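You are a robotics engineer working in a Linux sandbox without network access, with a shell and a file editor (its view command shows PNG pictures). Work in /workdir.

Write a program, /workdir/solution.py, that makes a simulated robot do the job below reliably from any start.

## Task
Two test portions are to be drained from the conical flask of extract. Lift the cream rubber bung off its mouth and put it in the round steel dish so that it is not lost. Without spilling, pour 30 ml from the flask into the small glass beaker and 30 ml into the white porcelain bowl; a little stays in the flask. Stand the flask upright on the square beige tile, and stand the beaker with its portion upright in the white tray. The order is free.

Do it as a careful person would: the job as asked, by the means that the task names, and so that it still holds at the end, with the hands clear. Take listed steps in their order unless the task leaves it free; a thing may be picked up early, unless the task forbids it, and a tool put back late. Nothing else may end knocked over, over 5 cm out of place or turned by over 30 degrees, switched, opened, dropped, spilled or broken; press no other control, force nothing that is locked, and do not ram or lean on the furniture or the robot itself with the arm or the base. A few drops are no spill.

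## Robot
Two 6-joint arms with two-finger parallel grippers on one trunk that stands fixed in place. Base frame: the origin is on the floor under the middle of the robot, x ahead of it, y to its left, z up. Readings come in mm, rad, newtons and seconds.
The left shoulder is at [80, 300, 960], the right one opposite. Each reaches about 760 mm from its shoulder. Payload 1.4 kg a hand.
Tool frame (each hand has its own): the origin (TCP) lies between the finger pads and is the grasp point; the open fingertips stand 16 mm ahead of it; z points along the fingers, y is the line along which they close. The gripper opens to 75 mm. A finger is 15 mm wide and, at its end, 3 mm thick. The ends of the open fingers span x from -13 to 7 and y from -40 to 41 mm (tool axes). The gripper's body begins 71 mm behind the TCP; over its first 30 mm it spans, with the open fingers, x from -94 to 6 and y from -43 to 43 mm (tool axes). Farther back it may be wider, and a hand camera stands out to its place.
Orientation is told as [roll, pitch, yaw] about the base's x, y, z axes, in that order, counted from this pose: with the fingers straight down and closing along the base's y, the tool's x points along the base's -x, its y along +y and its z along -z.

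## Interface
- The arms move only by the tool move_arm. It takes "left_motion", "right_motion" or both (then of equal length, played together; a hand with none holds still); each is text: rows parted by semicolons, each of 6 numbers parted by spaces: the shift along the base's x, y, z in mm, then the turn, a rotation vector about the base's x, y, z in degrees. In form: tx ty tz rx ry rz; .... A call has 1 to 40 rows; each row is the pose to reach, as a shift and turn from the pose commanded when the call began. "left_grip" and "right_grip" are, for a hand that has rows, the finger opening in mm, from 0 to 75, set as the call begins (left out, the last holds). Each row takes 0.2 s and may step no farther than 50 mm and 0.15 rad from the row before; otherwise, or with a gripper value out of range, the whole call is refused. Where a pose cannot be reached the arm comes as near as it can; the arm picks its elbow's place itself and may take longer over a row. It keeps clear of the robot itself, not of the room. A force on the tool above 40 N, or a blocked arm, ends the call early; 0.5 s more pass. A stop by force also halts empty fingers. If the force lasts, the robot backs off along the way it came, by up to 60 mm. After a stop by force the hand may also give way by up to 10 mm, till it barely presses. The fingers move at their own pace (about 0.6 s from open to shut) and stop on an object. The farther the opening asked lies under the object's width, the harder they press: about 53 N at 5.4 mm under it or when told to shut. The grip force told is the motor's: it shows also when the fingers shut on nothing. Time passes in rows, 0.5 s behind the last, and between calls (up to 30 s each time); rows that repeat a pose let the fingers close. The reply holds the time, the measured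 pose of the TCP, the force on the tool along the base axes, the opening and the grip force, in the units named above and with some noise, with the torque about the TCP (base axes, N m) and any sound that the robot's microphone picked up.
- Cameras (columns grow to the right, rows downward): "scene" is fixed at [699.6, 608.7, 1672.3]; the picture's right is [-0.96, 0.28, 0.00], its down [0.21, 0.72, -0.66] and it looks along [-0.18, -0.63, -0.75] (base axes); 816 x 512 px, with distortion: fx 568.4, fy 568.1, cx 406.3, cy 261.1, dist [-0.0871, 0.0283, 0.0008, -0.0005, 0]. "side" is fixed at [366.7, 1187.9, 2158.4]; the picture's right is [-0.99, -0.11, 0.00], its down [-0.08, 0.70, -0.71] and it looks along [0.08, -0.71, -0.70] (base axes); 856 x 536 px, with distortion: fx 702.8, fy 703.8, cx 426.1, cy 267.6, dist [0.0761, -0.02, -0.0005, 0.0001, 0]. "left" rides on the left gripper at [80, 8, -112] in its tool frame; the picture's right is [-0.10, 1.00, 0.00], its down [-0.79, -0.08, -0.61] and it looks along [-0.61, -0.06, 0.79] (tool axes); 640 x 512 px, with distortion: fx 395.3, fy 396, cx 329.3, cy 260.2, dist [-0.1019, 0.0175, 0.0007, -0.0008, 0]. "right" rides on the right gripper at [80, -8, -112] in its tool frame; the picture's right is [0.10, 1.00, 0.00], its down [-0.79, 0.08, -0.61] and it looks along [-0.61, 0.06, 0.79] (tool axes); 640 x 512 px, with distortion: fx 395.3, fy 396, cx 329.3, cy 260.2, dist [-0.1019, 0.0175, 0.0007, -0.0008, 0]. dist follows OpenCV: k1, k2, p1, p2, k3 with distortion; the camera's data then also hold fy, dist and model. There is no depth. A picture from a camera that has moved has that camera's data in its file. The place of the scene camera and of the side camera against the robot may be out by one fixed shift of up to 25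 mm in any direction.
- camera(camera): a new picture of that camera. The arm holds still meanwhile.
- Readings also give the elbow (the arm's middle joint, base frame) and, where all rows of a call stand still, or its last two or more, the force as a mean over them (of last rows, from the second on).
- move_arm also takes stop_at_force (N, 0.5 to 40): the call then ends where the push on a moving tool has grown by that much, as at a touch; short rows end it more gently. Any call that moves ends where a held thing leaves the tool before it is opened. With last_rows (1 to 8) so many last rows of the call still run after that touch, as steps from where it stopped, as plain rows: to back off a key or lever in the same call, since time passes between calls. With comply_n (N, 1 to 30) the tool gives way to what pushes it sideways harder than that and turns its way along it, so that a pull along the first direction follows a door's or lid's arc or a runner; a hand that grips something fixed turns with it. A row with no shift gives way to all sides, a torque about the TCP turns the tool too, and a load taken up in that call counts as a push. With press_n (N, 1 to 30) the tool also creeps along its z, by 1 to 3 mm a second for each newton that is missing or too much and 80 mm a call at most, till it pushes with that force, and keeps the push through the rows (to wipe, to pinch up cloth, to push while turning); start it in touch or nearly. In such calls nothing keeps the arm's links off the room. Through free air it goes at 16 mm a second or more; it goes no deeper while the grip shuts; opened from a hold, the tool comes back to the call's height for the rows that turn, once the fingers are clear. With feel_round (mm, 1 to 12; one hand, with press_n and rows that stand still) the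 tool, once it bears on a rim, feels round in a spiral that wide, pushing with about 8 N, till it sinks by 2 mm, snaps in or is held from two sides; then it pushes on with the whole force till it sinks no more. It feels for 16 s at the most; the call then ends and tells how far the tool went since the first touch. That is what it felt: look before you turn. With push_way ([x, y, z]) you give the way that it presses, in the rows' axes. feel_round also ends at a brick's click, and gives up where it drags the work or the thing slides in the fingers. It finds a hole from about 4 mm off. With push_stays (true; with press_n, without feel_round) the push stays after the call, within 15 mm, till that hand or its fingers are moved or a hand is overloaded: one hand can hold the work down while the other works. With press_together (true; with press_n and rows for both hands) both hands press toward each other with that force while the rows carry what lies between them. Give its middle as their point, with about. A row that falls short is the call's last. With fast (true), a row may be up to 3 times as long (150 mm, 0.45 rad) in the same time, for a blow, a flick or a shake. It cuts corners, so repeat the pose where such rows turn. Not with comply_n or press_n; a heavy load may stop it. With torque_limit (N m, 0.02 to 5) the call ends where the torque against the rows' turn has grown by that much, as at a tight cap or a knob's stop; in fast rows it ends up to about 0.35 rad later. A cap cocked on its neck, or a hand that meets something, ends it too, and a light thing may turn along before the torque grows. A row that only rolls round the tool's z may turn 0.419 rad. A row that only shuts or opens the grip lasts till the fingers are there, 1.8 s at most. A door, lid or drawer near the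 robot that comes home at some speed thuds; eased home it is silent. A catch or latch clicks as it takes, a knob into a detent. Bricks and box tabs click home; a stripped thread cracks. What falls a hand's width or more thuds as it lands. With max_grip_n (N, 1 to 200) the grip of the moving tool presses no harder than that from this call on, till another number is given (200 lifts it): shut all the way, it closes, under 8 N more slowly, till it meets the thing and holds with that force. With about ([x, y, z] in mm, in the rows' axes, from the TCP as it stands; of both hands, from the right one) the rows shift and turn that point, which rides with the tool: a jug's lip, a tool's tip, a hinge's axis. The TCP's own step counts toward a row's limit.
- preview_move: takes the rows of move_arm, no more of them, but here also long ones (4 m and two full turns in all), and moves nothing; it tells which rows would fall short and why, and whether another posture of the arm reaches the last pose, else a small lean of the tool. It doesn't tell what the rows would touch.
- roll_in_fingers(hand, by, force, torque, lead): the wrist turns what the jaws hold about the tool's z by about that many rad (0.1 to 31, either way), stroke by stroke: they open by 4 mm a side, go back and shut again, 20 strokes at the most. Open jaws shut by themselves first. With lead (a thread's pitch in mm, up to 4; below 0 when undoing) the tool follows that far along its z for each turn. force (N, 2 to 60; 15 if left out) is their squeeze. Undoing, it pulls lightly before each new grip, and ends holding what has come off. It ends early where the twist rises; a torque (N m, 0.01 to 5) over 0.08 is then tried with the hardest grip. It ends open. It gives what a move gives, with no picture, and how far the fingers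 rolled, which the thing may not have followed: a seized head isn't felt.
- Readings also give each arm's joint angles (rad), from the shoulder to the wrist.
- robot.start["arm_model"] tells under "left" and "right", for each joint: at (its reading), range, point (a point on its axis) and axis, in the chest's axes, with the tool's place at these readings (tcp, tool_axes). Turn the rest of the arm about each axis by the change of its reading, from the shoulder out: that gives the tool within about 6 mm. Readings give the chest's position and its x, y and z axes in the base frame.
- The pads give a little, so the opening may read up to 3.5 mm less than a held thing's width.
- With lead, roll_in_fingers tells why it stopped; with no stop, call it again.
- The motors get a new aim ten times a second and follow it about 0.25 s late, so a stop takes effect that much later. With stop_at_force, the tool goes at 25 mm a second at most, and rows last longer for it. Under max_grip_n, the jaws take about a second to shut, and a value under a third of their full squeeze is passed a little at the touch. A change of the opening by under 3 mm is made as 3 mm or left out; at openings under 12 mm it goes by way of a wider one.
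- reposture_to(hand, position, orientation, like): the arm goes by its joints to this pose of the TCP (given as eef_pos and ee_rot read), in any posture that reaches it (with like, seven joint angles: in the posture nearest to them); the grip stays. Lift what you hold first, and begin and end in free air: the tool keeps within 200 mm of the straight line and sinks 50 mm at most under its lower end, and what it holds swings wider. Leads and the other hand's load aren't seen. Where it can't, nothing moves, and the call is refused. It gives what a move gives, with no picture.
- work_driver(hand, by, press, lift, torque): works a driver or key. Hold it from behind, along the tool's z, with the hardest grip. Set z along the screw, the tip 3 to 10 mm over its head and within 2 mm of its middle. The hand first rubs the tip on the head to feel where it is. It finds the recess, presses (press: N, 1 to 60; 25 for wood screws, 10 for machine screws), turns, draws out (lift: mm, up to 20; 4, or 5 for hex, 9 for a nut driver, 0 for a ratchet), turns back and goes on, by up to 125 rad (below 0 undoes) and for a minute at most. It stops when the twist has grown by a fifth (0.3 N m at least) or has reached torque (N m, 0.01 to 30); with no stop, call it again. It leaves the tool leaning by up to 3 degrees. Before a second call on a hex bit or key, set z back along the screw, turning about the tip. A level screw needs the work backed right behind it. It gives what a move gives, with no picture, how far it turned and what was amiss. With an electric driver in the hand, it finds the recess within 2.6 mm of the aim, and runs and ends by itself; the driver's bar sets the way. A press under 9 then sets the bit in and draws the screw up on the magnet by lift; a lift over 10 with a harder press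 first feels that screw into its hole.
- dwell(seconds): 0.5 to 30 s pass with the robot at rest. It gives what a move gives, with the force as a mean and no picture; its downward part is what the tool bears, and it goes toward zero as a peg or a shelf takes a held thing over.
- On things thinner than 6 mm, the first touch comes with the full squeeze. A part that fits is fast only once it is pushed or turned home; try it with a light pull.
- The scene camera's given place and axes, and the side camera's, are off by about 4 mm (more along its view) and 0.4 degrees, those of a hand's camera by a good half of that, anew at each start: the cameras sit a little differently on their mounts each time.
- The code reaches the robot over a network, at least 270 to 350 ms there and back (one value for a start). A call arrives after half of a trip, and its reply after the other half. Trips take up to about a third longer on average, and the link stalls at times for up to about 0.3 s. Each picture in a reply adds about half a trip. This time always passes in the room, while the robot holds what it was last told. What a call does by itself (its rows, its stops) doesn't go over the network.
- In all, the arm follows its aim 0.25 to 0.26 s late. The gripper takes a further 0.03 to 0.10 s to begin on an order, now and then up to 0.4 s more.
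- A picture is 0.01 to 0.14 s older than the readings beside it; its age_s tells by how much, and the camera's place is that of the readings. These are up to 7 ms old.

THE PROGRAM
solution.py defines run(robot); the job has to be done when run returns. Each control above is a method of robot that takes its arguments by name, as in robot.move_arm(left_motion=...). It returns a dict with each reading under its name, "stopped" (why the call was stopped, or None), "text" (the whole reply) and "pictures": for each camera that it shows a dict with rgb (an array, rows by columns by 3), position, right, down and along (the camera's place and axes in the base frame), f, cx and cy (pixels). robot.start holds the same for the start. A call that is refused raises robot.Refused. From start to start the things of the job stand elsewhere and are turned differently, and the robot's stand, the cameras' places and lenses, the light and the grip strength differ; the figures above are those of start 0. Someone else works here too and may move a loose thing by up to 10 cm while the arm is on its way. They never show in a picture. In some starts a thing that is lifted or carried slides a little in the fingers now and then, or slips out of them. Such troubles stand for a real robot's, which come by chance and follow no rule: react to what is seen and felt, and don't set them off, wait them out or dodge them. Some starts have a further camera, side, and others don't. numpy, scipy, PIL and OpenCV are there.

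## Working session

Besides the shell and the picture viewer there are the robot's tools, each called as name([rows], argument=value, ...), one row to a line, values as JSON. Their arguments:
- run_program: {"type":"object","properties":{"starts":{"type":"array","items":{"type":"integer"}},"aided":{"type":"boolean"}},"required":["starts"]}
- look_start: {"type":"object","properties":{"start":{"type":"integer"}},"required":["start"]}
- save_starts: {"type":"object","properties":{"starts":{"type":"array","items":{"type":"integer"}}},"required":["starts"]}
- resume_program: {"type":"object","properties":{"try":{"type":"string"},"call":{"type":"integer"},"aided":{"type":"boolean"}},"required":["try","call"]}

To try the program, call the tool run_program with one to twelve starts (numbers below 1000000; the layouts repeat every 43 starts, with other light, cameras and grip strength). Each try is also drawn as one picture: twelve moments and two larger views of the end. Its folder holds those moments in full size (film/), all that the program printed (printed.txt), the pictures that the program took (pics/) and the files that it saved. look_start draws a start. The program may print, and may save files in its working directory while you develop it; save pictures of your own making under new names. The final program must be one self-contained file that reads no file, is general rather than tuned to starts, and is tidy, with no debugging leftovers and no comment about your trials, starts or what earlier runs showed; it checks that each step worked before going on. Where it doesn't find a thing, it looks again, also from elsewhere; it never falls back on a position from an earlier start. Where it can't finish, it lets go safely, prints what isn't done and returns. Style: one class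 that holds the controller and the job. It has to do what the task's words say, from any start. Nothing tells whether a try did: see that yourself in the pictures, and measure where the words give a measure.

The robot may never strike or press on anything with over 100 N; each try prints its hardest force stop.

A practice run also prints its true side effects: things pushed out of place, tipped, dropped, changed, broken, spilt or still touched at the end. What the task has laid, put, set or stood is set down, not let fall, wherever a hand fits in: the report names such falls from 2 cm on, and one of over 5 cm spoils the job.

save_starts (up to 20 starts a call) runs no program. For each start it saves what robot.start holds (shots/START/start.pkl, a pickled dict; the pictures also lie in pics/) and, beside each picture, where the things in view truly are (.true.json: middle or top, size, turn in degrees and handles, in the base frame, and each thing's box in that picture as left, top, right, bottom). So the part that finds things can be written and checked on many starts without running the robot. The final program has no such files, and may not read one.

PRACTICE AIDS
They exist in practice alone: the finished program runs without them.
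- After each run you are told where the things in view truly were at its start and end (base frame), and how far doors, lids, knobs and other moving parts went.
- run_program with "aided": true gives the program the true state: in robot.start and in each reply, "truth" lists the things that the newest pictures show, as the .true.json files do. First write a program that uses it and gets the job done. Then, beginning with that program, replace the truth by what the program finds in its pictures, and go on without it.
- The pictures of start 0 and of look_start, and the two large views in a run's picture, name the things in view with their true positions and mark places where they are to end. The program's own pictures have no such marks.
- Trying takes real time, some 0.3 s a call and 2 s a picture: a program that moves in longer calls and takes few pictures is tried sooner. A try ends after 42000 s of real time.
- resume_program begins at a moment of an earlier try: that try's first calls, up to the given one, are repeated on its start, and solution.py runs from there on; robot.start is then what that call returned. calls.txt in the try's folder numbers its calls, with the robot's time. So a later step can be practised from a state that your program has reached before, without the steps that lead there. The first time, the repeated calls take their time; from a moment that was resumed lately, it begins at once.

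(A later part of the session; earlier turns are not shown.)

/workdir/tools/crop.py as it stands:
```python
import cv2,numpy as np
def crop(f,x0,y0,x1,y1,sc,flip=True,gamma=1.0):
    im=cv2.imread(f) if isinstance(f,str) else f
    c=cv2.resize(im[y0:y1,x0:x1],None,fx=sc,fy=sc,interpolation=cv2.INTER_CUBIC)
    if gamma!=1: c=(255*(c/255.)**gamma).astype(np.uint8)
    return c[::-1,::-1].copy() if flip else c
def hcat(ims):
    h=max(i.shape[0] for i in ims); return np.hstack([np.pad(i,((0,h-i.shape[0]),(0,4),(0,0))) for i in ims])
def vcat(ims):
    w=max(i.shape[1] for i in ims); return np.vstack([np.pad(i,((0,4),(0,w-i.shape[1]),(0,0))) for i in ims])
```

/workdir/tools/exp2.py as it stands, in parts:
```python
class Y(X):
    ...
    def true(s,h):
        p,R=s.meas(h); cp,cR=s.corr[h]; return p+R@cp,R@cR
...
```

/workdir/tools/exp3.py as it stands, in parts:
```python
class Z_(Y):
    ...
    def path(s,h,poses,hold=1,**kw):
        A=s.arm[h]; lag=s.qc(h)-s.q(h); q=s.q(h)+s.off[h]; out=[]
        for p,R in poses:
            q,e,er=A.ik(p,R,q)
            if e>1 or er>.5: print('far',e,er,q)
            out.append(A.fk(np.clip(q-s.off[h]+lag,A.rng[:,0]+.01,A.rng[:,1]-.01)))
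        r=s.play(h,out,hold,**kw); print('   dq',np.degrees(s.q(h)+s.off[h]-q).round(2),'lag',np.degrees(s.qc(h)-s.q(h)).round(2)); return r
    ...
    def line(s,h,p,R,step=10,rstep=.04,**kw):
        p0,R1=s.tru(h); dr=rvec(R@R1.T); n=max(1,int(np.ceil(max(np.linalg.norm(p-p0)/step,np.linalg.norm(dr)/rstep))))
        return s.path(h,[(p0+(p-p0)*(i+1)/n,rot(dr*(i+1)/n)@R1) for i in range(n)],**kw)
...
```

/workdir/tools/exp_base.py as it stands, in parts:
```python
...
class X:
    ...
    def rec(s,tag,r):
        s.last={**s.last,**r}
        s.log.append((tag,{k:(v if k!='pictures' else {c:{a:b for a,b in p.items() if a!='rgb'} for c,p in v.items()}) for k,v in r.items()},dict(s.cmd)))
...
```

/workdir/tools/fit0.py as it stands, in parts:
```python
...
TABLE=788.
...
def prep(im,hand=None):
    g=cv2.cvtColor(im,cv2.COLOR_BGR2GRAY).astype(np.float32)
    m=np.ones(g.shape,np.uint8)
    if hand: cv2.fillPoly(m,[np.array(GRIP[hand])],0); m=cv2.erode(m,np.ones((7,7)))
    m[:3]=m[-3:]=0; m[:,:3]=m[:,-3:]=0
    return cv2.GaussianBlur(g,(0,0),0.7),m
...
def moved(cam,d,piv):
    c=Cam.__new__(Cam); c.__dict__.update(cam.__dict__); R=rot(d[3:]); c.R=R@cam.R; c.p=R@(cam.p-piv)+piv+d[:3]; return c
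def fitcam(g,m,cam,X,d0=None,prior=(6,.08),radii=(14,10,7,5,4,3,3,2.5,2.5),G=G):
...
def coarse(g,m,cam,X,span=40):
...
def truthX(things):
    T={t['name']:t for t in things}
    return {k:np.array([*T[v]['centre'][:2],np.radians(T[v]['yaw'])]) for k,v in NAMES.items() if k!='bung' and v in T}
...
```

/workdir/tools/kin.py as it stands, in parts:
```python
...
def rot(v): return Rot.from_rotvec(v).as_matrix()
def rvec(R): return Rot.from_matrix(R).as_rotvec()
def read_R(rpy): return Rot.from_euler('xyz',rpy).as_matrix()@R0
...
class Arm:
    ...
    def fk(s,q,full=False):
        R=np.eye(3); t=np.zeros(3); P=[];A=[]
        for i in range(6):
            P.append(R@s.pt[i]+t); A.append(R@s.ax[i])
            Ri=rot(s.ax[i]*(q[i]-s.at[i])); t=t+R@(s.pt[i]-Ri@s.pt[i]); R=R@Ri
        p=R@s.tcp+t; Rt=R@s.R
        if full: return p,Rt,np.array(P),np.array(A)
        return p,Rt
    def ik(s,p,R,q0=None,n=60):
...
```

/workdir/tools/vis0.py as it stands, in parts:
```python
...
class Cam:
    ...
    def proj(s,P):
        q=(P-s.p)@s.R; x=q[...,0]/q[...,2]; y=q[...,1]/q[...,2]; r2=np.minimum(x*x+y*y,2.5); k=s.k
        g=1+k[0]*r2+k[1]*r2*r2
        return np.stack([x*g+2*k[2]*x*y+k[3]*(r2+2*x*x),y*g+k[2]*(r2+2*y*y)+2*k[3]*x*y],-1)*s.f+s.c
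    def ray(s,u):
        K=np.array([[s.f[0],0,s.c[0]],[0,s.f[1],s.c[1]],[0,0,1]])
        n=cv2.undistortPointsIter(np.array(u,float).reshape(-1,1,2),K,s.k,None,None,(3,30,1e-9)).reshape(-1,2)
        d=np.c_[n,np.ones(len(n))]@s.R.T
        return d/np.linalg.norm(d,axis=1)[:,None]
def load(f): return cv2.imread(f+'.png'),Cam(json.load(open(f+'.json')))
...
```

View /workdir/view/m.png

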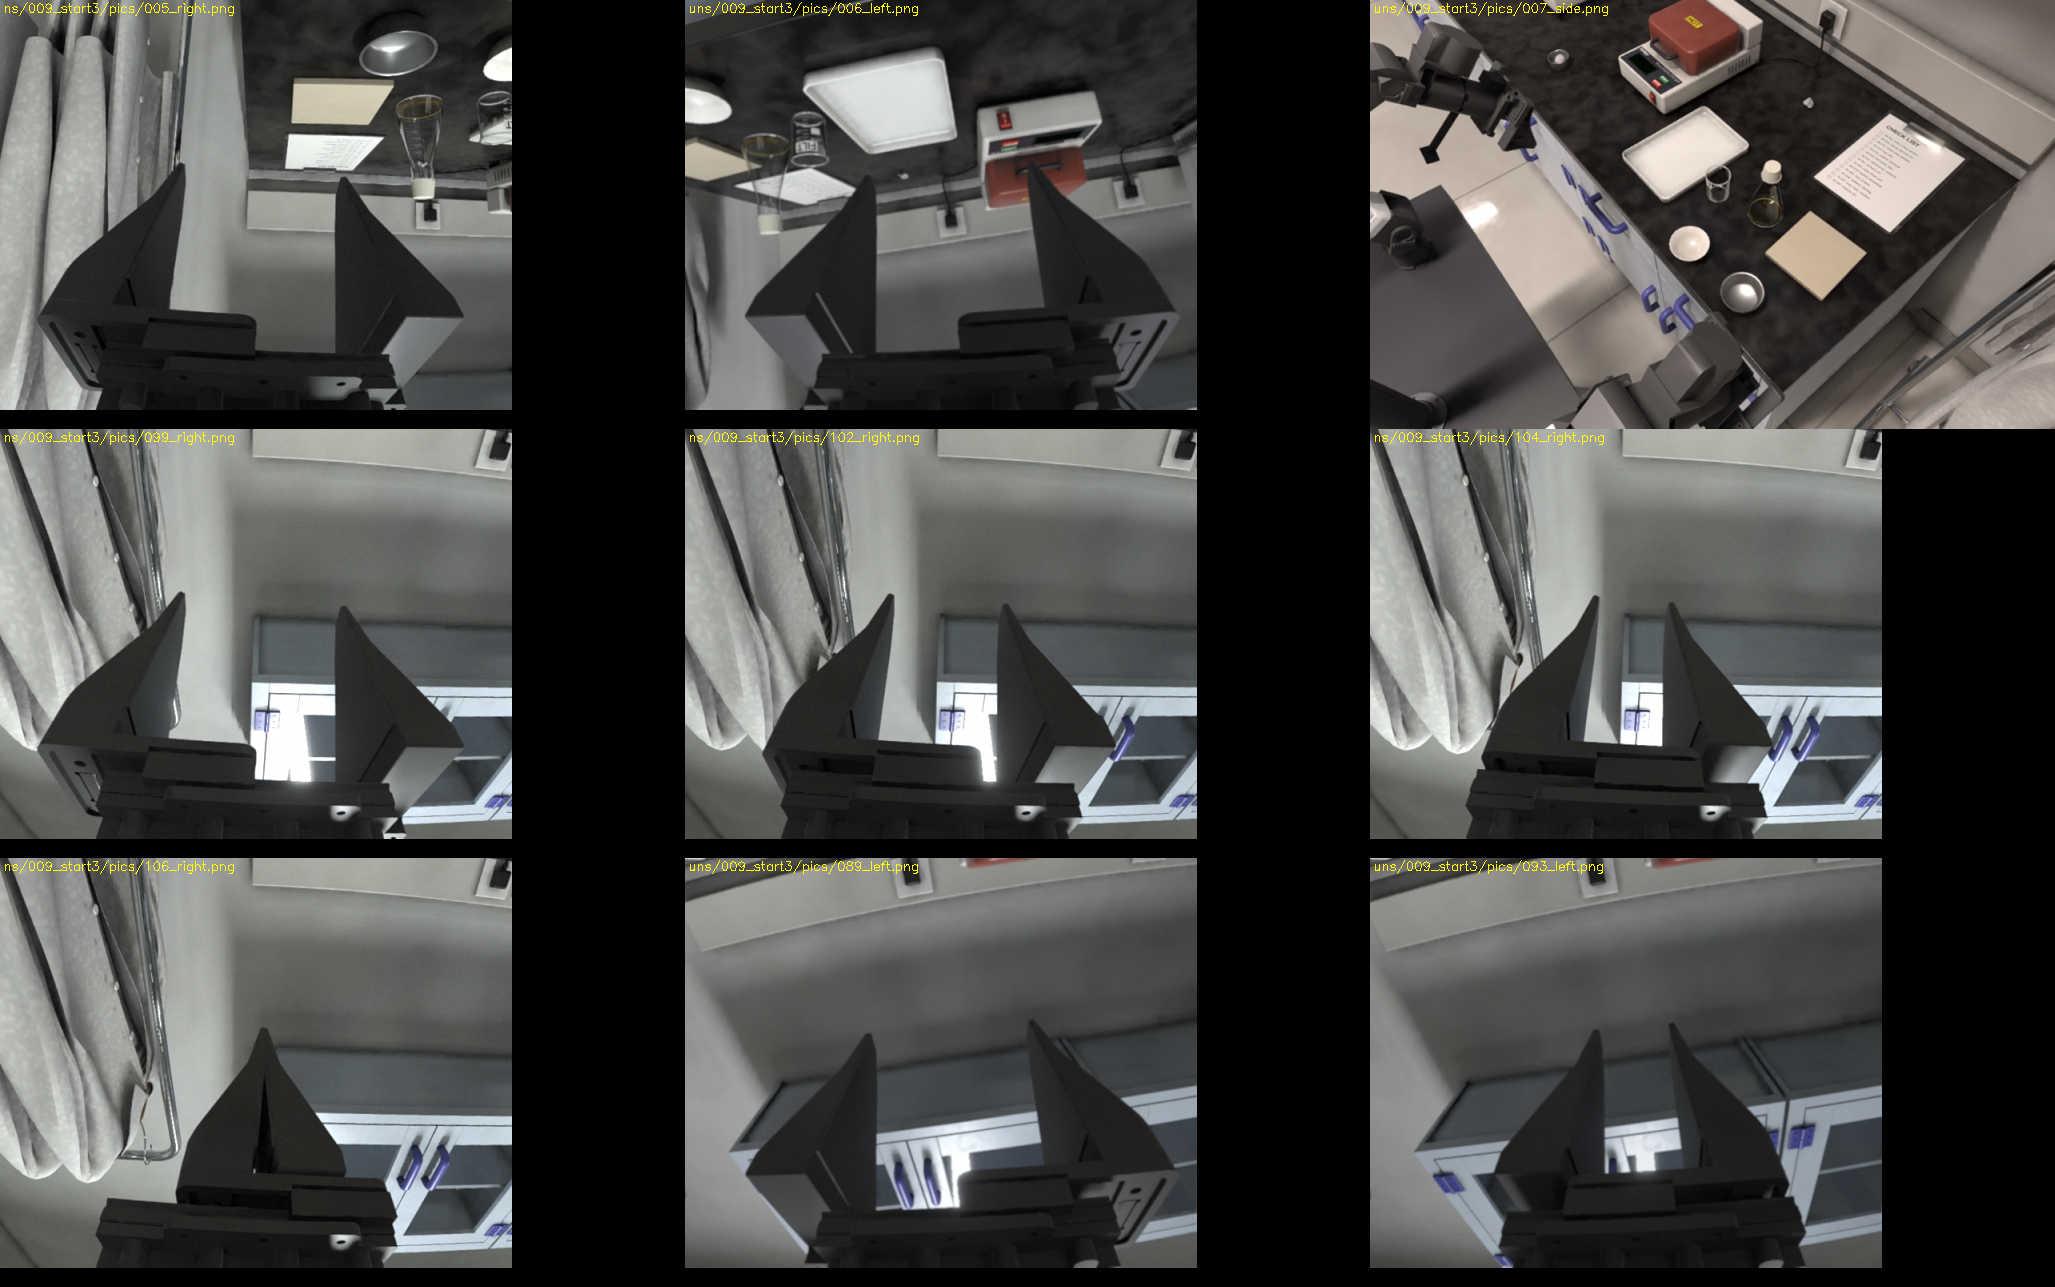

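```bash
cd /workdir/tools; cat > /tmp/a.py <<'E'
import sys; sys.path.insert(0,'/workdir/tools')
from fit0 import *
from crop import *
P='/workdir/runs/009_start3/pics/'
ims=[]
for f in ('099_right','104_right'):
    im=cv2.imread(P+f+'.png'); im=np.clip(255*(im/90.)**0.8,0,255).astype(np.uint8)
    c=cv2.resize(im[190:512,30:610],None,fx=2,fy=2,interpolation=cv2.INTER_CUBIC)
    for x in range(50,610,50): cv2.line(c,((x-30)*2,0),((x-30)*2,8),(0,0,255)); cv2.putText(c,str(x),((x-30)*2-12,20),0,.4,(0,0,255))
    for y in range(200,512,50): cv2.line(c,(0,(y-190)*2),(8,(y-190)*2),(0,0,255)); cv2.putText(c,str(y),(10,(y-190)*2+4),0,.4,(0,0,255))
    ims.append(c)
cv2.imwrite('/workdir/view/m.png',vcat(ims))
L=pickle.load(open('/workdir/runs/009_start3/log.pkl','rb'))
print([ (l[1]['right_grip_width']) for l in L if l[0]=='move'][-6:])
E
python3 /tmp/a.py
```

```text
[75.0, 75.0, 75.0, 51.9, 33.0, 0.0]
```

View /workdir/view/m.png

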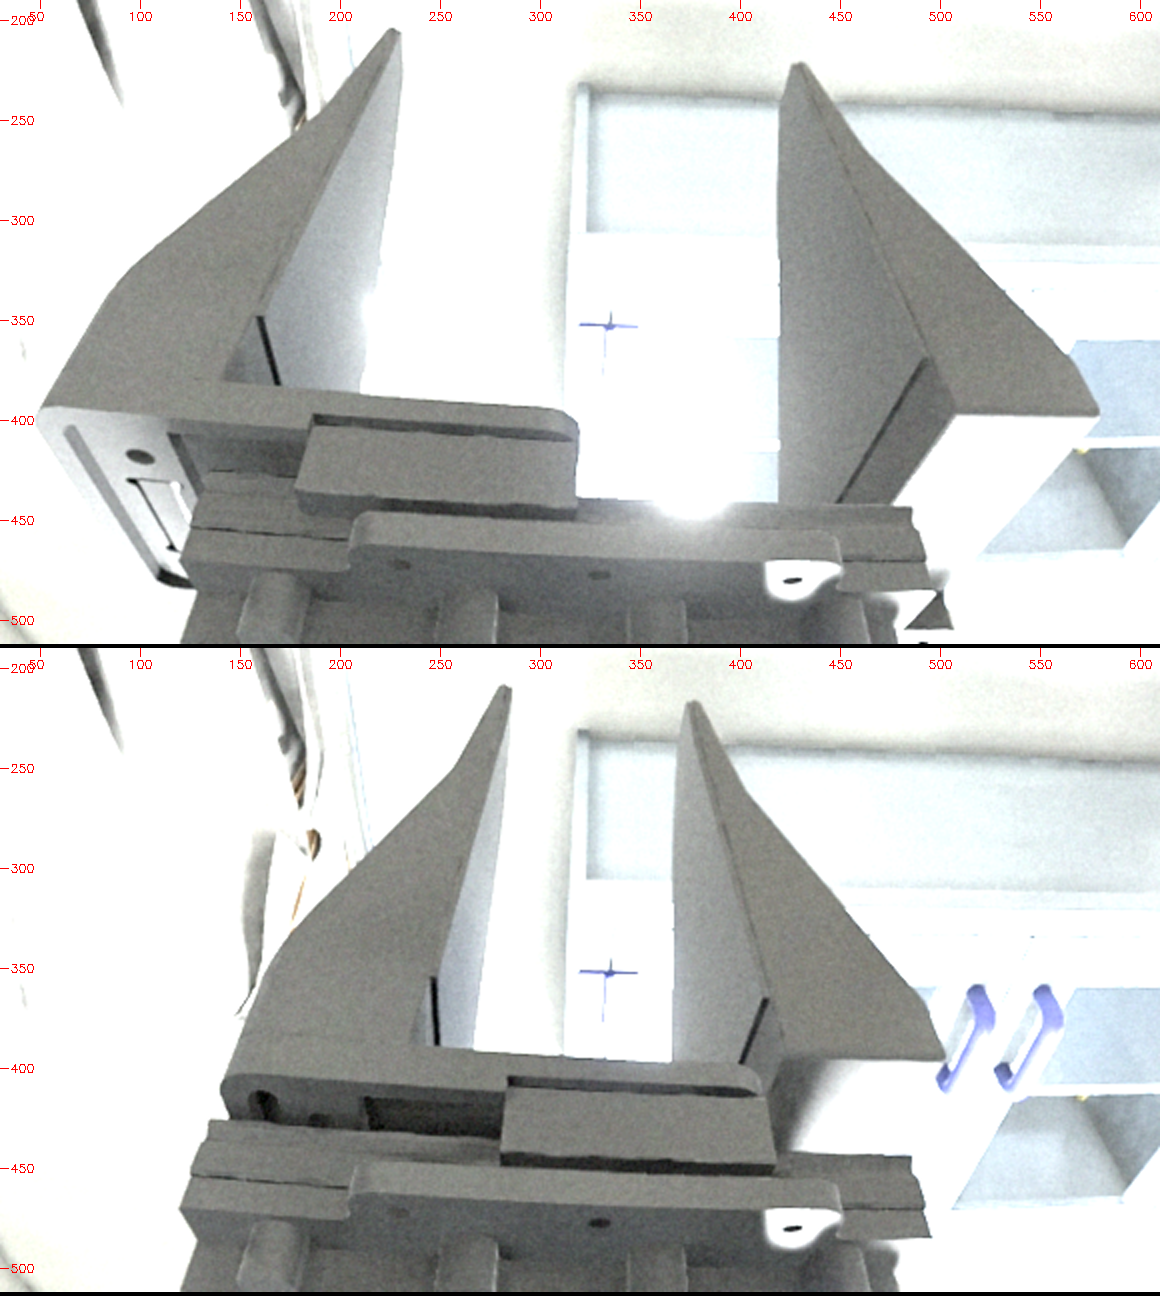

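```bash
cd /workdir/tools; cat > /tmp/a.py <<'E'
import sys; sys.path.insert(0,'/workdir/tools')
from fit0 import *
st=pickle.load(open('/workdir/shots/3/start.pkl','rb')); h='right'
c=Cam(st['pictures'][h]); p=np.array(st[h+'_eef_pos']); R=read_R(st[h+'_ee_rot']); c.p=(c.p-p)@R; c.R=R.T@c.R
print(c.p,c.R.round(3))
pts={'Ltipo':((224,204),(281,208),-1),'Ltipi':((230,206),(285.5,209.5),-1),'Lsh':((92.5,326),(177.5,333.5),-1),'Lbase':((50,394),(141,406),-1),'Lpad':((160,348),(247,354),-1),
'Rtipi':((426.5,221.5),(373.5,217),1),'Rtipo':((431.5,221.5),(378,217),1),'Rknee':((462.5,265),(403,261),1),'Rsh':((567.5,369),(492.5,366),1),'Rbo':((580,396),(502.5,395),1),'Rbi':((507.5,397),(421.5,396),1),'Rpad':((492.5,369),(413.5,364.5),1)}
for k,(a,b,s) in pts.items():
    f=lambda P:np.r_[c.proj(P+[0,s*37.5,0])-a,c.proj(P+[0,s*16.5,0])-b]
    r=least_squares(f,[0,0,-20.]); print(k,r.x.round(1),np.abs(r.fun).max().round(1))
# far edge of inner face: intersect with plane y=+-37.5
for u,s in [((420,247),1),((419,270),1),((419,300),1),((419,360),1),((419,440),1),((231,230),-1),((228,255),-1),((220,320),-1),((210,385),-1)]:
    d=c.ray([u])[0]; t=(s*37.5-c.p[1])/d[1]; print(u,(c.p+t*d).round(1))
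for u in [(120,470),(133,427),(485,444),(496,485),(318,400),(318,440)]:
    d=c.ray([u])[0]; t=(-71-c.p[2])/d[2]; print(u,(c.p+t*d).round(1))
E
python3 /tmp/a.py
```

```text
[  80.47297875   -7.68295303 -112.44897476] [[ 0.098 -0.788 -0.608]
 [ 0.995  0.077  0.06 ]
 [-0.    -0.611  0.791]]
Ltipo [ 5.3 -1.7 14.3] 0.3
Ltipi [ 2.8 -0.2 17.5] 0.5
Lsh [  6.1 -20.6 -49.2] 0.2
Lbase [  0.  -25.  -65.2] 1.6
Lpad [  3.4  -3.5 -51.7] 0.4
Rtipi [ 2.9  0.6 17.8] 0.1
Rtipo [ 4.   2.  16.3] 0.2
Rknee [ 1.9  8.6 -7.3] 0.4
Rsh [  4.8  24.4 -52.2] 0.1
Rbo [  3.2  25.3 -59.4] 0.4
Rbi [  4.4   4.5 -61.1] 0.9
Rpad [  2.5   4.7 -51.1] 0.5
(420, 247) [-7.5 37.5 15.2]
(419, 270) [-14.2  37.5   8.8]
(419, 300) [-21.4  37.5  -0.8]
(419, 360) [-34.8  37.5 -19.4]
(419, 440) [-50.7  37.5 -42.7]
(231, 230) [ -7.1 -37.5  15.8]
(228, 255) [-13.6 -37.5   8.2]
(220, 320) [-29.  -37.5 -11.3]
(210, 385) [-39.8 -37.5 -32.1]
(120, 470) [-21.5 -49.6 -71. ]
(133, 427) [  0.8 -41.1 -71. ]
(485, 444) [  1.3  34.5 -71. ]
(496, 485) [-20.4  45.8 -71. ]
(318, 400) [ 15.9  -3.4 -71. ]
(318, 440) [  0.8  -2.2 -71. ]
```

```bash
cd /workdir/tools; cat > cal1.py <<'E'
import sys,glob,re; sys.path.insert(0,'/workdir/tools')
from fit0 import *
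out={}
for s in (3,15,25,27,31,35):
    D='/workdir/runs/009_start%d/'%s; L=pickle.load(open(D+'log.pkl','rb')); st=pickle.load(open('/workdir/shots/%d/start.pkl'%s,'rb'))
    files=sorted(f[:-4] for f in glob.glob(D+'pics/*.png') if '/000_' not in f)
    th=[]
    for c in ('left','right','side','scene'): th+=json.load(open('/workdir/shots/%d/pics/000_%s.true.json'%(s,c)))['things']
    X0=truthX(th); X=dict(X0); last=None; k=0; rec=[]
    for tag,r,cmd in L:
        if tag=='move': last=r
        elif tag.startswith('cam'):
            h=tag[4:]; f=files[k]; k+=1; assert f.endswith(h)
            Xn=truthX(r['truth'])
            for n in Xn:
                if np.abs(Xn[n]-X[n])[:2].max()>2: print(s,'moved',n,X[n],Xn[n],last['t'],last['left_eef_pos'],last['right_eef_pos'])
            X={**X,**Xn}
            rec.append(dict(f=f,h=h,X=dict(X),read=last,cmd=cmd))
    out[s]=rec
    print(s,len(rec),[ (t['name'],t['centre'][2]) for t in th if t['name'] in('cooling tile',)][:1])
pickle.dump(out,open('/workdir/view/cal.pkl','wb'))
print(th[0]); print(list(last.keys()))
E
python3 cal1.py; cat /workdir/runs/009_start3/printed.txt | tail -5 | cut -c1-400
```

```text
3 40 [('cooling tile', 794.0)]
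15 40 [('cooling tile', 794.0)]
25 30 [('cooling tile', 794.0)]
27 37 [('cooling tile', 794.0)]
31 40 [('cooling tile', 794.0)]
35 40 [('cooling tile', 794.0)]
{'name': 'rubber bung', 'centre': [750.0, 52.0, 939.0], 'size': [38.0, 38.0, 26.0], 'yaw': -8.0, 'tilt': 0, 'foot_top_z': [926.0, 952.0]}
['stopped', 'text', 't', 'left_eef_pos', 'left_ee_rot', 'left_contact_force', 'left_mean force', 'left_moment', 'left_grip_width', 'left_finger_force', 'left_joint angles', 'left_elbow', 'right_eef_pos', 'right_ee_rot', 'right_contact_force', 'right_mean force', 'right_moment', 'right_grip_width', 'right_finger_force', 'right_joint angles', 'right_elbow', "right joints allow a turn about the tool's z of", 'chest position', 'chest axes', 'truth', 'pictures']
go right t 186.4 cmd [ 460. -300. 1020.] err [ 0.9 -0.   2.1] [-0.02 -0.03  0.  ] q [-0.002, -0.279, 0.0, 2.618, -0.682, 1.569, 0.0] F [3.4, -0.6, 2.2] w 75.0 0.0 None []
go right t 188.2 cmd [ 460. -300. 1020.] err [ 0.8 -0.3  1.9] [-0.02 -0.03  0.06] q [-0.002, -0.279, 0.0, 2.618, -0.682, 1.567, 0.0] F [1.5, -0.5, 1.7] w 75.0 0.1 None []
go right t 190.7 cmd [ 460. -300. 1020.] err [ 0.5 -0.4  1.6] [-0.02 -0.08  0.  ] q [-0.003, -0.279, 0.0, 2.62, -0.686, 1.567, 0.0] F [-0.1, -0.5, 2.4] w 51.9 0.0 None []
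go right t 193.2 cmd [ 460. -300. 1020.] err [ 0.5 -0.1  1.7] [-0.02 -0.08  0.06] q [-0.002, -0.279, 0.0, 2.62, -0.686, 1.569, 0.0] F [0.6, -0.3, 1.5] w 33.0 0.1 None []
go right t 195.7 cmd [ 460. -300. 1020.] err [ 0.6 -0.4  1.6] [-0.02 -0.08  0.  ] q [-0.002, -0.278, 0.0, 2.62, -0.686, 1.567, 0.0] F [0.0, -0.3, 2.1] w 0.0 43.9 None []
```

```bash
cd /workdir/tools; cat > cal2.py <<'E'
import sys,glob,re; sys.path.insert(0,'/workdir/tools')
from fit0 import *
D=pickle.load(open('/workdir/view/cal.pkl','rb'))
J=[0,1,3,4,5,6]
for s,rec in D.items():
    st=pickle.load(open('/workdir/shots/%d/start.pkl'%s,'rb'))
    for h in ('left','right'):
        A=Arm(st,h); c0=Cam(st['pictures'][h]); p=np.array(st[h+'_eef_pos']); R=read_R(st[h+'_ee_rot']); mp,mR=(c0.p-p)@R,R.T@c0.R
        rs=[r for r in rec if r['h']==h][:-4]
        off=np.zeros(6); good=[]
        for rnd in range(2):
          good=[] if rnd else good
          for r in rs:
            im,cam=load(r['f']); q=np.array(r['read'][h+'_joint angles'])[J]
            pt,Rt=A.fk(q+off); cam.p=pt+Rt@mp; cam.R=Rt@mR
            g,m=prep(im,h)
            if r['read'][h+'_grip_width']<70: m[200:]=0
            try:
                d=coarse(g,m,cam,r['X'],span=40 if not good and not rnd else 12)
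                d,obs,res=fitcam(g,m,cam,r['X'],d,prior=(8,.08) if not rnd else (4,.02),radii=(8,5,4,3,2.5,2.5))
            except Exception as e: continue
            c=moved(cam,d,cam.p); r['obs']=obs; r['cam']=c; r['q']=q
            if np.median(np.abs(res))<.6 and len(res)>60: good.append(r)
            if rnd==0 and good:
                def f(o):
                    e=[o*3]
                    for r in good:
                        pt,Rt=A.fk(r['q']+o); e+=[(pt+Rt@mp-r['cam'].p)/5,rvec(Rt@mR@r['cam'].R.T)/.01]
                    return np.concatenate(e)
                off=least_squares(f,off,loss='soft_l1').x
        for r in rs: r['good']=any(r is g for g in good); r['off']=off; r['mount']=(mp,mR)
        print(s,h,len(good),'/',len(rs),np.degrees(off).round(2))
pickle.dump(D,open('/workdir/view/cal2.pkl','wb'))
E
time python3 cal2.py
cat > /tmp/b.py <<'E'
import sys; sys.path.insert(0,'/workdir/tools')
from fit0 import *
J=[0,1,3,4,5,6]
for s in (3,15,27,31,35):
    st=pickle.load(open('/workdir/shots/%d/start.pkl'%s,'rb')); L=pickle.load(open('/workdir/runs/009_start%d/log.pkl'%s,'rb'))
    for h in('left','right'):
        A=Arm(st,h); qp=A.at; rows=[]
        for tag,r,cmd in L:
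            if tag!='move': continue
            q=np.array(r[h+'_joint angles'])[J]; qc=A.ik(*cmd[h],q)[0]
            if np.abs(qc-qp).max()>.05: rows.append((qc-qp,qc-q))
            qp=qc
        dq=np.array([r[0] for r in rows]); lag=np.degrees([r[1] for r in rows]); o=[]
        for j in range(6):
            k=np.abs(dq[:,j])>.04; M=np.c_[np.sign(dq[k,j]),np.ones(k.sum())]; c=np.linalg.lstsq(M,lag[k,j],rcond=None)[0]; o.append('%.2f%+.2f(%.2f)'%(*c,np.std(M@c-lag[k,j])))
        print(s,h[0],' '.join(o))
E
python3 /tmp/b.py
```

```text
3 left 14 / 15 [ 1.53  1.18 -1.34  1.99  3.79 -2.96]
3 right 15 / 15 [ 0.16 -1.01  1.05 -0.02  0.72  3.03]
15 left 14 / 15 [ 1.5  -0.23  0.36 -0.41  4.04  2.08]
15 right 15 / 15 [-0.17  1.95 -2.73  2.99  1.87  0.61]
25 left 5 / 5 [-1.03 -1.64  1.73 -1.91 -2.4   0.13]
25 right 13 / 15 [-0.49  0.73 -0.37  0.81 -1.32  1.87]
27 left 12 / 12 [ 0.51 -1.55  1.28 -0.47  0.96  3.15]
27 right 13 / 15 [-0.41  0.69 -0.9   1.62 -0.16  1.67]
31 left 14 / 15 [-0.33  2.15 -2.15  3.83  1.05  3.51]
31 right 14 / 15 [ 2.05 -2.51  2.77 -4.16  3.32  3.19]
35 left 15 / 15 [ 0.48 -3.64  3.27 -2.8  -0.18 -2.04]
35 right 15 / 15 [-0.    1.68 -1.84  1.63 -0.02 -2.58]
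3 l 0.21+0.01(0.19) 0.51+0.04(0.23) 0.42-0.18(0.25) 0.38+0.06(0.24) 0.29-0.02(0.23) 0.19+0.05(0.25)
3 r 0.13+0.06(0.09) 0.46+0.05(0.20) 0.54-0.04(0.19) 0.32-0.00(0.20) 0.27+0.09(0.12) 0.20+0.05(0.11)
15 l 0.15-0.03(0.10) 0.65-0.03(0.17) 0.53-0.02(0.21) 0.44+0.03(0.16) 0.29-0.03(0.15) 0.29+0.04(0.13)
15 r 0.08+0.04(0.13) 0.59+0.11(0.30) 0.59-0.20(0.40) 0.37+0.03(0.37) 0.37+0.13(0.11) 0.32+0.01(0.18)
27 l 0.21-0.03(0.12) 0.53+0.04(0.19) 0.54-0.18(0.12) 0.48-0.02(0.22) 0.43+0.01(0.13) 0.39-0.08(0.18)
27 r 0.19+0.03(0.07) 0.41+0.19(0.20) 0.52-0.26(0.18) 0.42-0.02(0.25) 0.32-0.03(0.12) 0.32+0.01(0.25)
31 l 0.23-0.07(0.11) 0.40+0.10(0.18) 0.33+0.01(0.23) 0.34-0.11(0.28) 0.36-0.04(0.18) 0.30+0.02(0.12)
31 r 0.23-0.02(0.15) 0.57+0.18(0.27) 0.52-0.32(0.40) 0.52+0.12(0.32) 0.35+0.02(0.09) 0.33-0.12(0.07)
35 l 0.16-0.02(0.05) 0.60+0.05(0.19) 0.51-0.14(0.22) 0.43+0.06(0.22) 0.34-0.00(0.11) 0.34-0.05(0.15)
35 r 0.22-0.05(0.06) 0.60+0.01(0.22) 0.41+0.02(0.31) 0.32-0.10(0.30) 0.26-0.07(0.16) 0.43-0.08(0.08)
real	0m32.686s
user	0m31.829s
sys	0m0.600s
```

```bash
cd /workdir/tools; cat > cal3.py <<'E'
import sys,glob,re; sys.path.insert(0,'/workdir/tools')
from fit0 import *
D=pickle.load(open('/workdir/view/cal2.pkl','rb'))
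def tq(A,q):
    p,R,P,ax=A.fk(q,True); g=np.array([0,0,-1.])
    ms=[((P[1]+P[2])/2,1.0,2),((P[2]+P[3])/2,.9,3),(P[4],.45,4),(p+R@[-42,0,-110],.9,6)]
    t=np.zeros(6)
    for c,m,n in ms: t[:n]+=np.einsum('ij,ij->i',np.cross(c-P[:n],g*m*9.81e-3),ax[:n])
    return t
def lin(r,pp,RR):
    c=Cam.__new__(Cam); c.__dict__.update(r['cam'].__dict__); c.p=pp; c.R=RR
    P=np.vstack([o[3] for o in r['obs']]);U=np.vstack([o[4] for o in r['obs']]);N=np.vstack([o[5] for o in r['obs']])
    return ((c.proj(P)-U)*N).sum(1)
for s,rec in D.items():
    st=pickle.load(open('/workdir/shots/%d/start.pkl'%s,'rb'))
    for h in ('left','right'):
        A=Arm(st,h); rs=[r for r in rec if r['h']==h and r.get('good')]
        if len(rs)<8: continue
        mp,mR=rs[0]['mount']
        for r in rs:
            r['t']=tq(A,r['q']); r['lag']=np.sign(A.ik(*r['cmd'][h],r['q'])[0]-r['q'])
            e0=lin(r,r['cam'].p,r['cam'].R); k=np.abs(e0)<1
            Jm=np.array([(lin(r,r['cam'].p+d[:3],rot(d[3:])@r['cam'].R)-e0)/np.abs(d).sum() for d in np.diag([.1]*3+[1e-4]*3)]).T[k]
            C=np.linalg.inv(Jm.T@Jm/1.0+np.eye(6)*1e-6); Cn=C+np.diag([.3**2]*3+[.001**2]*3); r['W']=np.linalg.cholesky(np.linalg.inv(Cn)).T
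        txt=''
        for mode in (0,1,2,3):
            def pose(x,r):
                q=r['q']+x[:6]+(mode>1)*x[12:18]*r['t']+(mode>2)*x[18:24]*r['lag']; p,R=A.fk(q)
                return p+R@(mp+x[6:9]*(mode>0)),R@rot(x[9:12]*(mode>0))@mR
            def err(x): return np.array([np.r_[(o:=pose(x,r))[0]-r['cam'].p,rvec(o[1]@r['cam'].R.T)] for r in rs])
            sig=np.r_[[.05]*6,[2]*3,[.004]*3,[.01]*6,[.003]*6]
            f=lambda x:np.r_[np.concatenate([r['W']@e for r,e in zip(rs,err(x))]),x/sig]
            R_=least_squares(f,np.zeros(24),x_scale=sig,loss='soft_l1'); x=R_.x
            e=np.concatenate([np.abs(lin(r,*pose(x,r))) for r in rs]); txt+=' c%.0f/%.2fpx'%(R_.cost,np.median(e))
        print(s,h[0],txt,'off',np.degrees(x[:6]).round(1),'m',x[6:9].round(1),np.degrees(x[9:12]).round(2),'flex',np.degrees(x[13:18]).round(2),'bl',np.degrees(x[18:]).round(2))
print(np.array([r['t'] for r in rs]).round(1)[:5])
E
time python3 cal3.py
```

```text
3 l  c179/1.62px c122/1.22px c114/1.05px c84/0.91px off [ 1.2  1.2 -4.4  1.7  3.4 -3.2] m [ 0.6 -3.  -0. ] [-0.13  0.21  0.06] flex [ 0.    0.55  0.21  0.84 -0.08] bl [-0.17 -0.07 -0.01 -0.02  0.05 -0.07]
3 r  c139/1.21px c112/1.16px c99/1.02px c90/0.86px off [0.3 0.1 0.  0.7 0.9 3.1] m [ 2.  -1.  -3.6] [-0.16 -0.33  0.04] flex [-0.    0.04 -0.61 -0.68  0.02] bl [-0.03 -0.07 -0.12 -0.01 -0.01  0.01]
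15 l  c111/1.06px c103/1.01px c98/0.99px c89/0.87px off [ 1.5 -0.4 -0.7 -0.9  4.1  2.1] m [-0.1  0.4 -0.6] [ 0.13  0.2  -0.02] flex [ 0.05  0.16  0.44 -0.37  0.02] bl [-0.09 -0.02  0.03  0.01 -0.07 -0.04]
15 r  c314/2.46px c190/1.43px c178/1.40px c173/1.26px off [-0.1  0.6 -1.6  2.   1.7  0.7] m [-6.   0.2  4.5] [0.3  0.03 0.  ] flex [ 0.    0.05  0.99 -0.12 -0.04] bl [-0.08  0.03  0.03  0.01  0.04  0.04]
25 r  c158/1.62px c145/1.12px c137/1.25px c123/1.10px off [-0.8  0.2  0.2  0.6 -1.5  1.6] m [-0.7  1.9  2.1] [ 0.05  0.   -0.03] flex [ 0.04 -0.1   0.43 -0.31  0.05] bl [-0.04 -0.07 -0.02 -0.04  0.19  0.03]
27 l  c194/2.03px c102/1.06px c91/0.80px c85/0.77px off [ 0.4 -0.1  1.3 -0.4  0.9  3. ] m [ 4.9 -0.5 -6.5] [-0.17 -0.44  0.  ] flex [ 0.05 -0.29  0.09 -0.22 -0.08] bl [-0.07 -0.01  0.02 -0.03  0.    0.02]
27 r  c168/1.54px c152/1.49px c140/1.16px c114/1.03px off [-0.3  0.7  0.9  0.6  0.1  1.8] m [-1.7 -0.3 -0. ] [-0.15  0.06  0.02] flex [-0.03 -0.31  0.97  0.61  0.02] bl [-0.19 -0.01 -0.06 -0.03 -0.02 -0.09]
31 l  c240/2.26px c205/1.82px c179/1.40px c164/1.32px off [-0.1  1.8 -1.8  5.3  1.   3.6] m [0.7 1.4 6.7] [-0.05 -0.2  -0.05] flex [-0.04 -0.21 -0.14 -0.27 -0.19] bl [-0.05 -0.03  0.02 -0.2  -0.14  0.02]
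31 r  c334/3.54px c278/1.61px c243/1.43px c237/1.38px off [ 1.7 -2.8  3.8 -4.3  2.5  3. ] m [-0.7  1.2 -4.4] [ 0.6  -0.38 -0.01] flex [ 0.15 -0.34  0.5   0.73 -0.03] bl [ 0.11 -0.05 -0.05  0.06  0.04 -0.01]
35 l  c306/3.96px c225/2.50px c155/1.02px c152/0.96px off [ 0.5 -3.9  2.9 -2.8 -0.2 -2.1] m [ 2.6  0.2 -6.9] [0.04 0.25 0.01] flex [ 0.21 -0.05 -0.52  0.62 -0.05] bl [-0.06 -0.04 -0.06 -0.08 -0.03 -0.03]
35 r  c252/2.15px c177/1.92px c163/1.62px c137/1.01px off [-0.3  0.1 -2.3  0.9 -0.4 -2.9] m [-4.4  1.1  5.6] [ 0.1   0.31 -0.04] flex [ 0.06  0.2   1.13 -0.17 -0.14] bl [-0.16 -0.12  0.08  0.07 -0.15  0.03]
[[ 0.   1.9  5.6  1.1 -0.   0. ]
 [ 0.   9.7  5.1  0.9  0.1  0. ]
 [ 0.   6.3  5.3  0.9 -0.1  0. ]
 [ 0.  10.6  5.6  1.1  0.1  0. ]
 [ 0.   7.4  5.4  1.1  0.   0. ]]
real	0m32.945s
user	0m32.886s
sys	0m0.059s
```

```bash
cd /workdir/tools; cat > /tmp/a.py <<'E'
import sys; sys.path.insert(0,'/workdir/tools')
from fit0 import *
from crop import *
D=pickle.load(open('/workdir/view/cal2.pkl','rb'))
cols=[(0,0,255),(0,255,0),(255,100,0),(0,255,255),(255,0,255),(255,255,255)]
outs=[]
for h in ('left','right'):
    M=np.zeros((512*2,640*2,3),np.uint8)
    for (s,rec),col in zip(D.items(),cols):
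        r=[r for r in rec if r['h']==h][-4]; im,cam=load(r['f']); print(s,h,cam.f,cam.c,cam.k)
        g=cv2.GaussianBlur(cv2.resize(im,None,fx=2,fy=2,interpolation=cv2.INTER_CUBIC).max(2),(0,0),1.5)
        m=(g<62).astype(np.uint8); n,l=cv2.connectedComponents(m); m=(l==l[980,640]).astype(np.uint8)
        cs,_=cv2.findContours(m,cv2.RETR_EXTERNAL,cv2.CHAIN_APPROX_NONE); cv2.drawContours(M,cs,-1,col,1)
    outs.append(M[360:940,40:1260])
cv2.imwrite('/workdir/view/m.png',vcat(outs))
E
python3 /tmp/a.py
```

```text
3 left [395.3 396. ] [329.3 260.2] [-0.1019  0.0175  0.0007 -0.0008  0.    ]
15 left [395.3 396. ] [329.3 260.2] [-0.1019  0.0175  0.0007 -0.0008  0.    ]
25 left [395.3 396. ] [329.3 260.2] [-0.1019  0.0175  0.0007 -0.0008  0.    ]
27 left [395.3 396. ] [329.3 260.2] [-0.1019  0.0175  0.0007 -0.0008  0.    ]
31 left [395.3 396. ] [329.3 260.2] [-0.1019  0.0175  0.0007 -0.0008  0.    ]
35 left [395.3 396. ] [329.3 260.2] [-0.1019  0.0175  0.0007 -0.0008  0.    ]
3 right [395.3 396. ] [329.3 260.2] [-0.1019  0.0175  0.0007 -0.0008  0.    ]
15 right [395.3 396. ] [329.3 260.2] [-0.1019  0.0175  0.0007 -0.0008  0.    ]
25 right [395.3 396. ] [329.3 260.2] [-0.1019  0.0175  0.0007 -0.0008  0.    ]
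27 right [395.3 396. ] [329.3 260.2] [-0.1019  0.0175  0.0007 -0.0008  0.    ]
31 right [395.3 396. ] [329.3 260.2] [-0.1019  0.0175  0.0007 -0.0008  0.    ]
35 right [395.3 396. ] [329.3 260.2] [-0.1019  0.0175  0.0007 -0.0008  0.    ]
```

View /workdir/view/m.png

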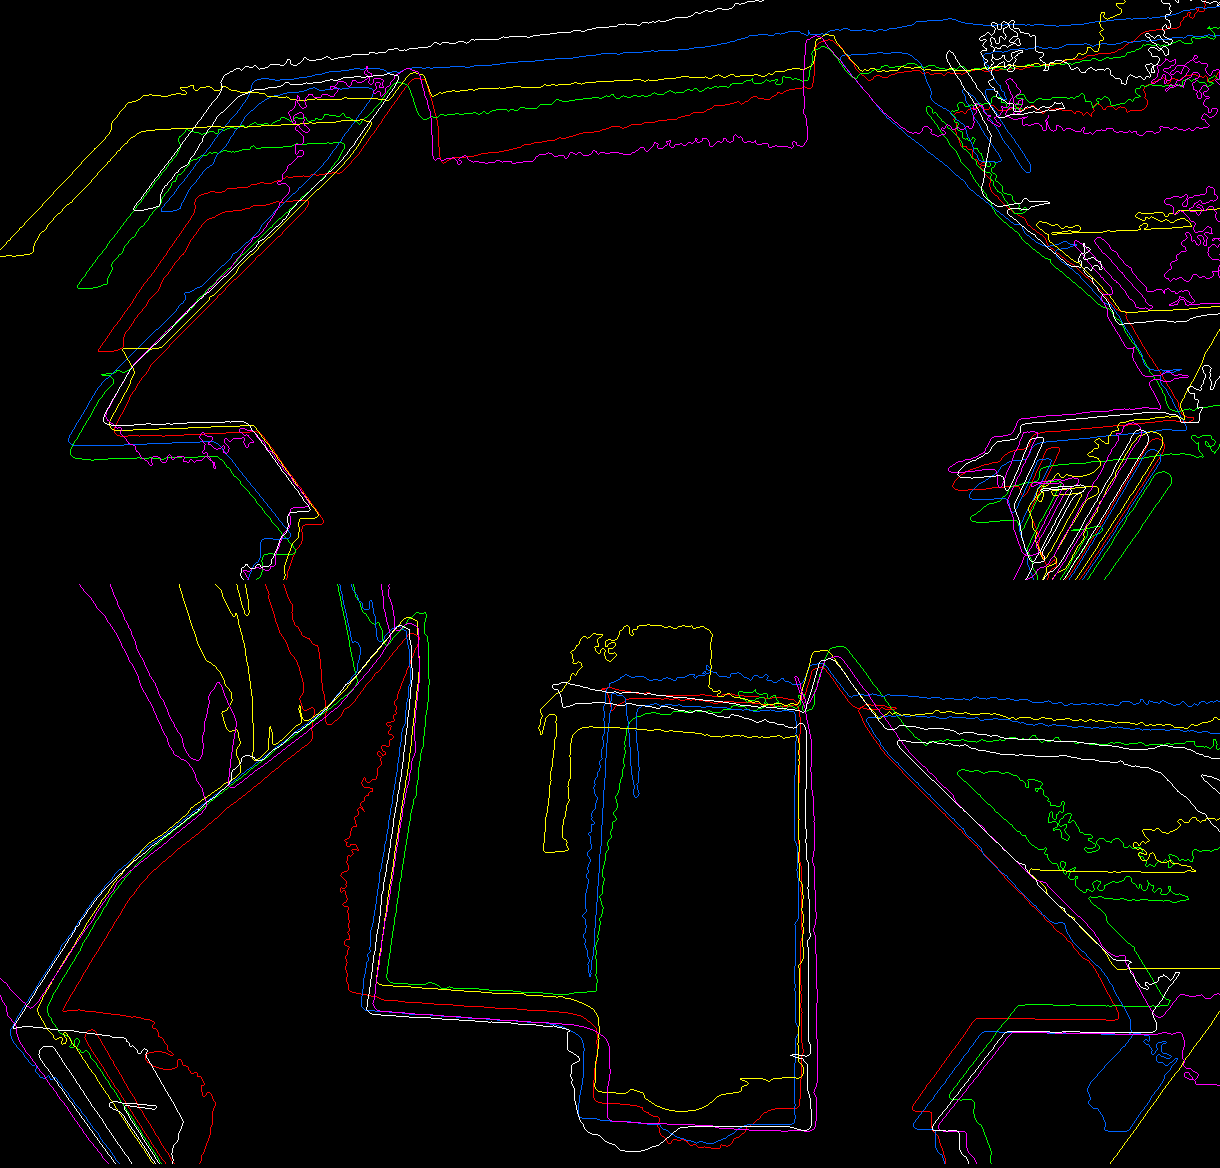

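```bash
cd /workdir/tools; cat > /tmp/a.py <<'E'
import sys; sys.path.insert(0,'/workdir/tools')
from fit0 import *
from crop import *
D=pickle.load(open('/workdir/view/cal2.pkl','rb'))
rows=[]
for name,zc,half in (('flask',82,95),('beaker',36,52),('bowl',18,52),('dish',18,52)):
    c=[]
    for s,rec in D.items():
        best=None
        for r in rec:
            if not r.get('good'): continue
            P=np.r_[r['X'][name][:2],TABLE+zc]; cam=r['cam']; dep=(P-cam.p)@cam.R[:,2]
            if dep<50: continue
            u=cam.proj(P); hp=half*395/dep
            if u[0]-hp*.6<0 or u[0]+hp*.6>640 or u[1]-hp*.8<0 or u[1]+hp*.7>230 or abs(cam.R[2,0])>.3: continue
            if best is None or dep<best[0]: best=(dep,r,u,hp)
        if best:
            dep,r,u,hp=best; im=cv2.imread(r['f']+'.png'); S=330 if name=='flask' else 210; k=S/2/hp
            M=np.array([[-k,0,105+k*u[0]],[0,-k,S/2+k*u[1]]]); c.append(cv2.warpAffine(im,M,(210,S),flags=cv2.INTER_CUBIC))
    rows.append(hcat(c))
cv2.imwrite('/workdir/view/m.png',vcat(rows))
E
python3 /tmp/a.py
```

```text
(no output)
```

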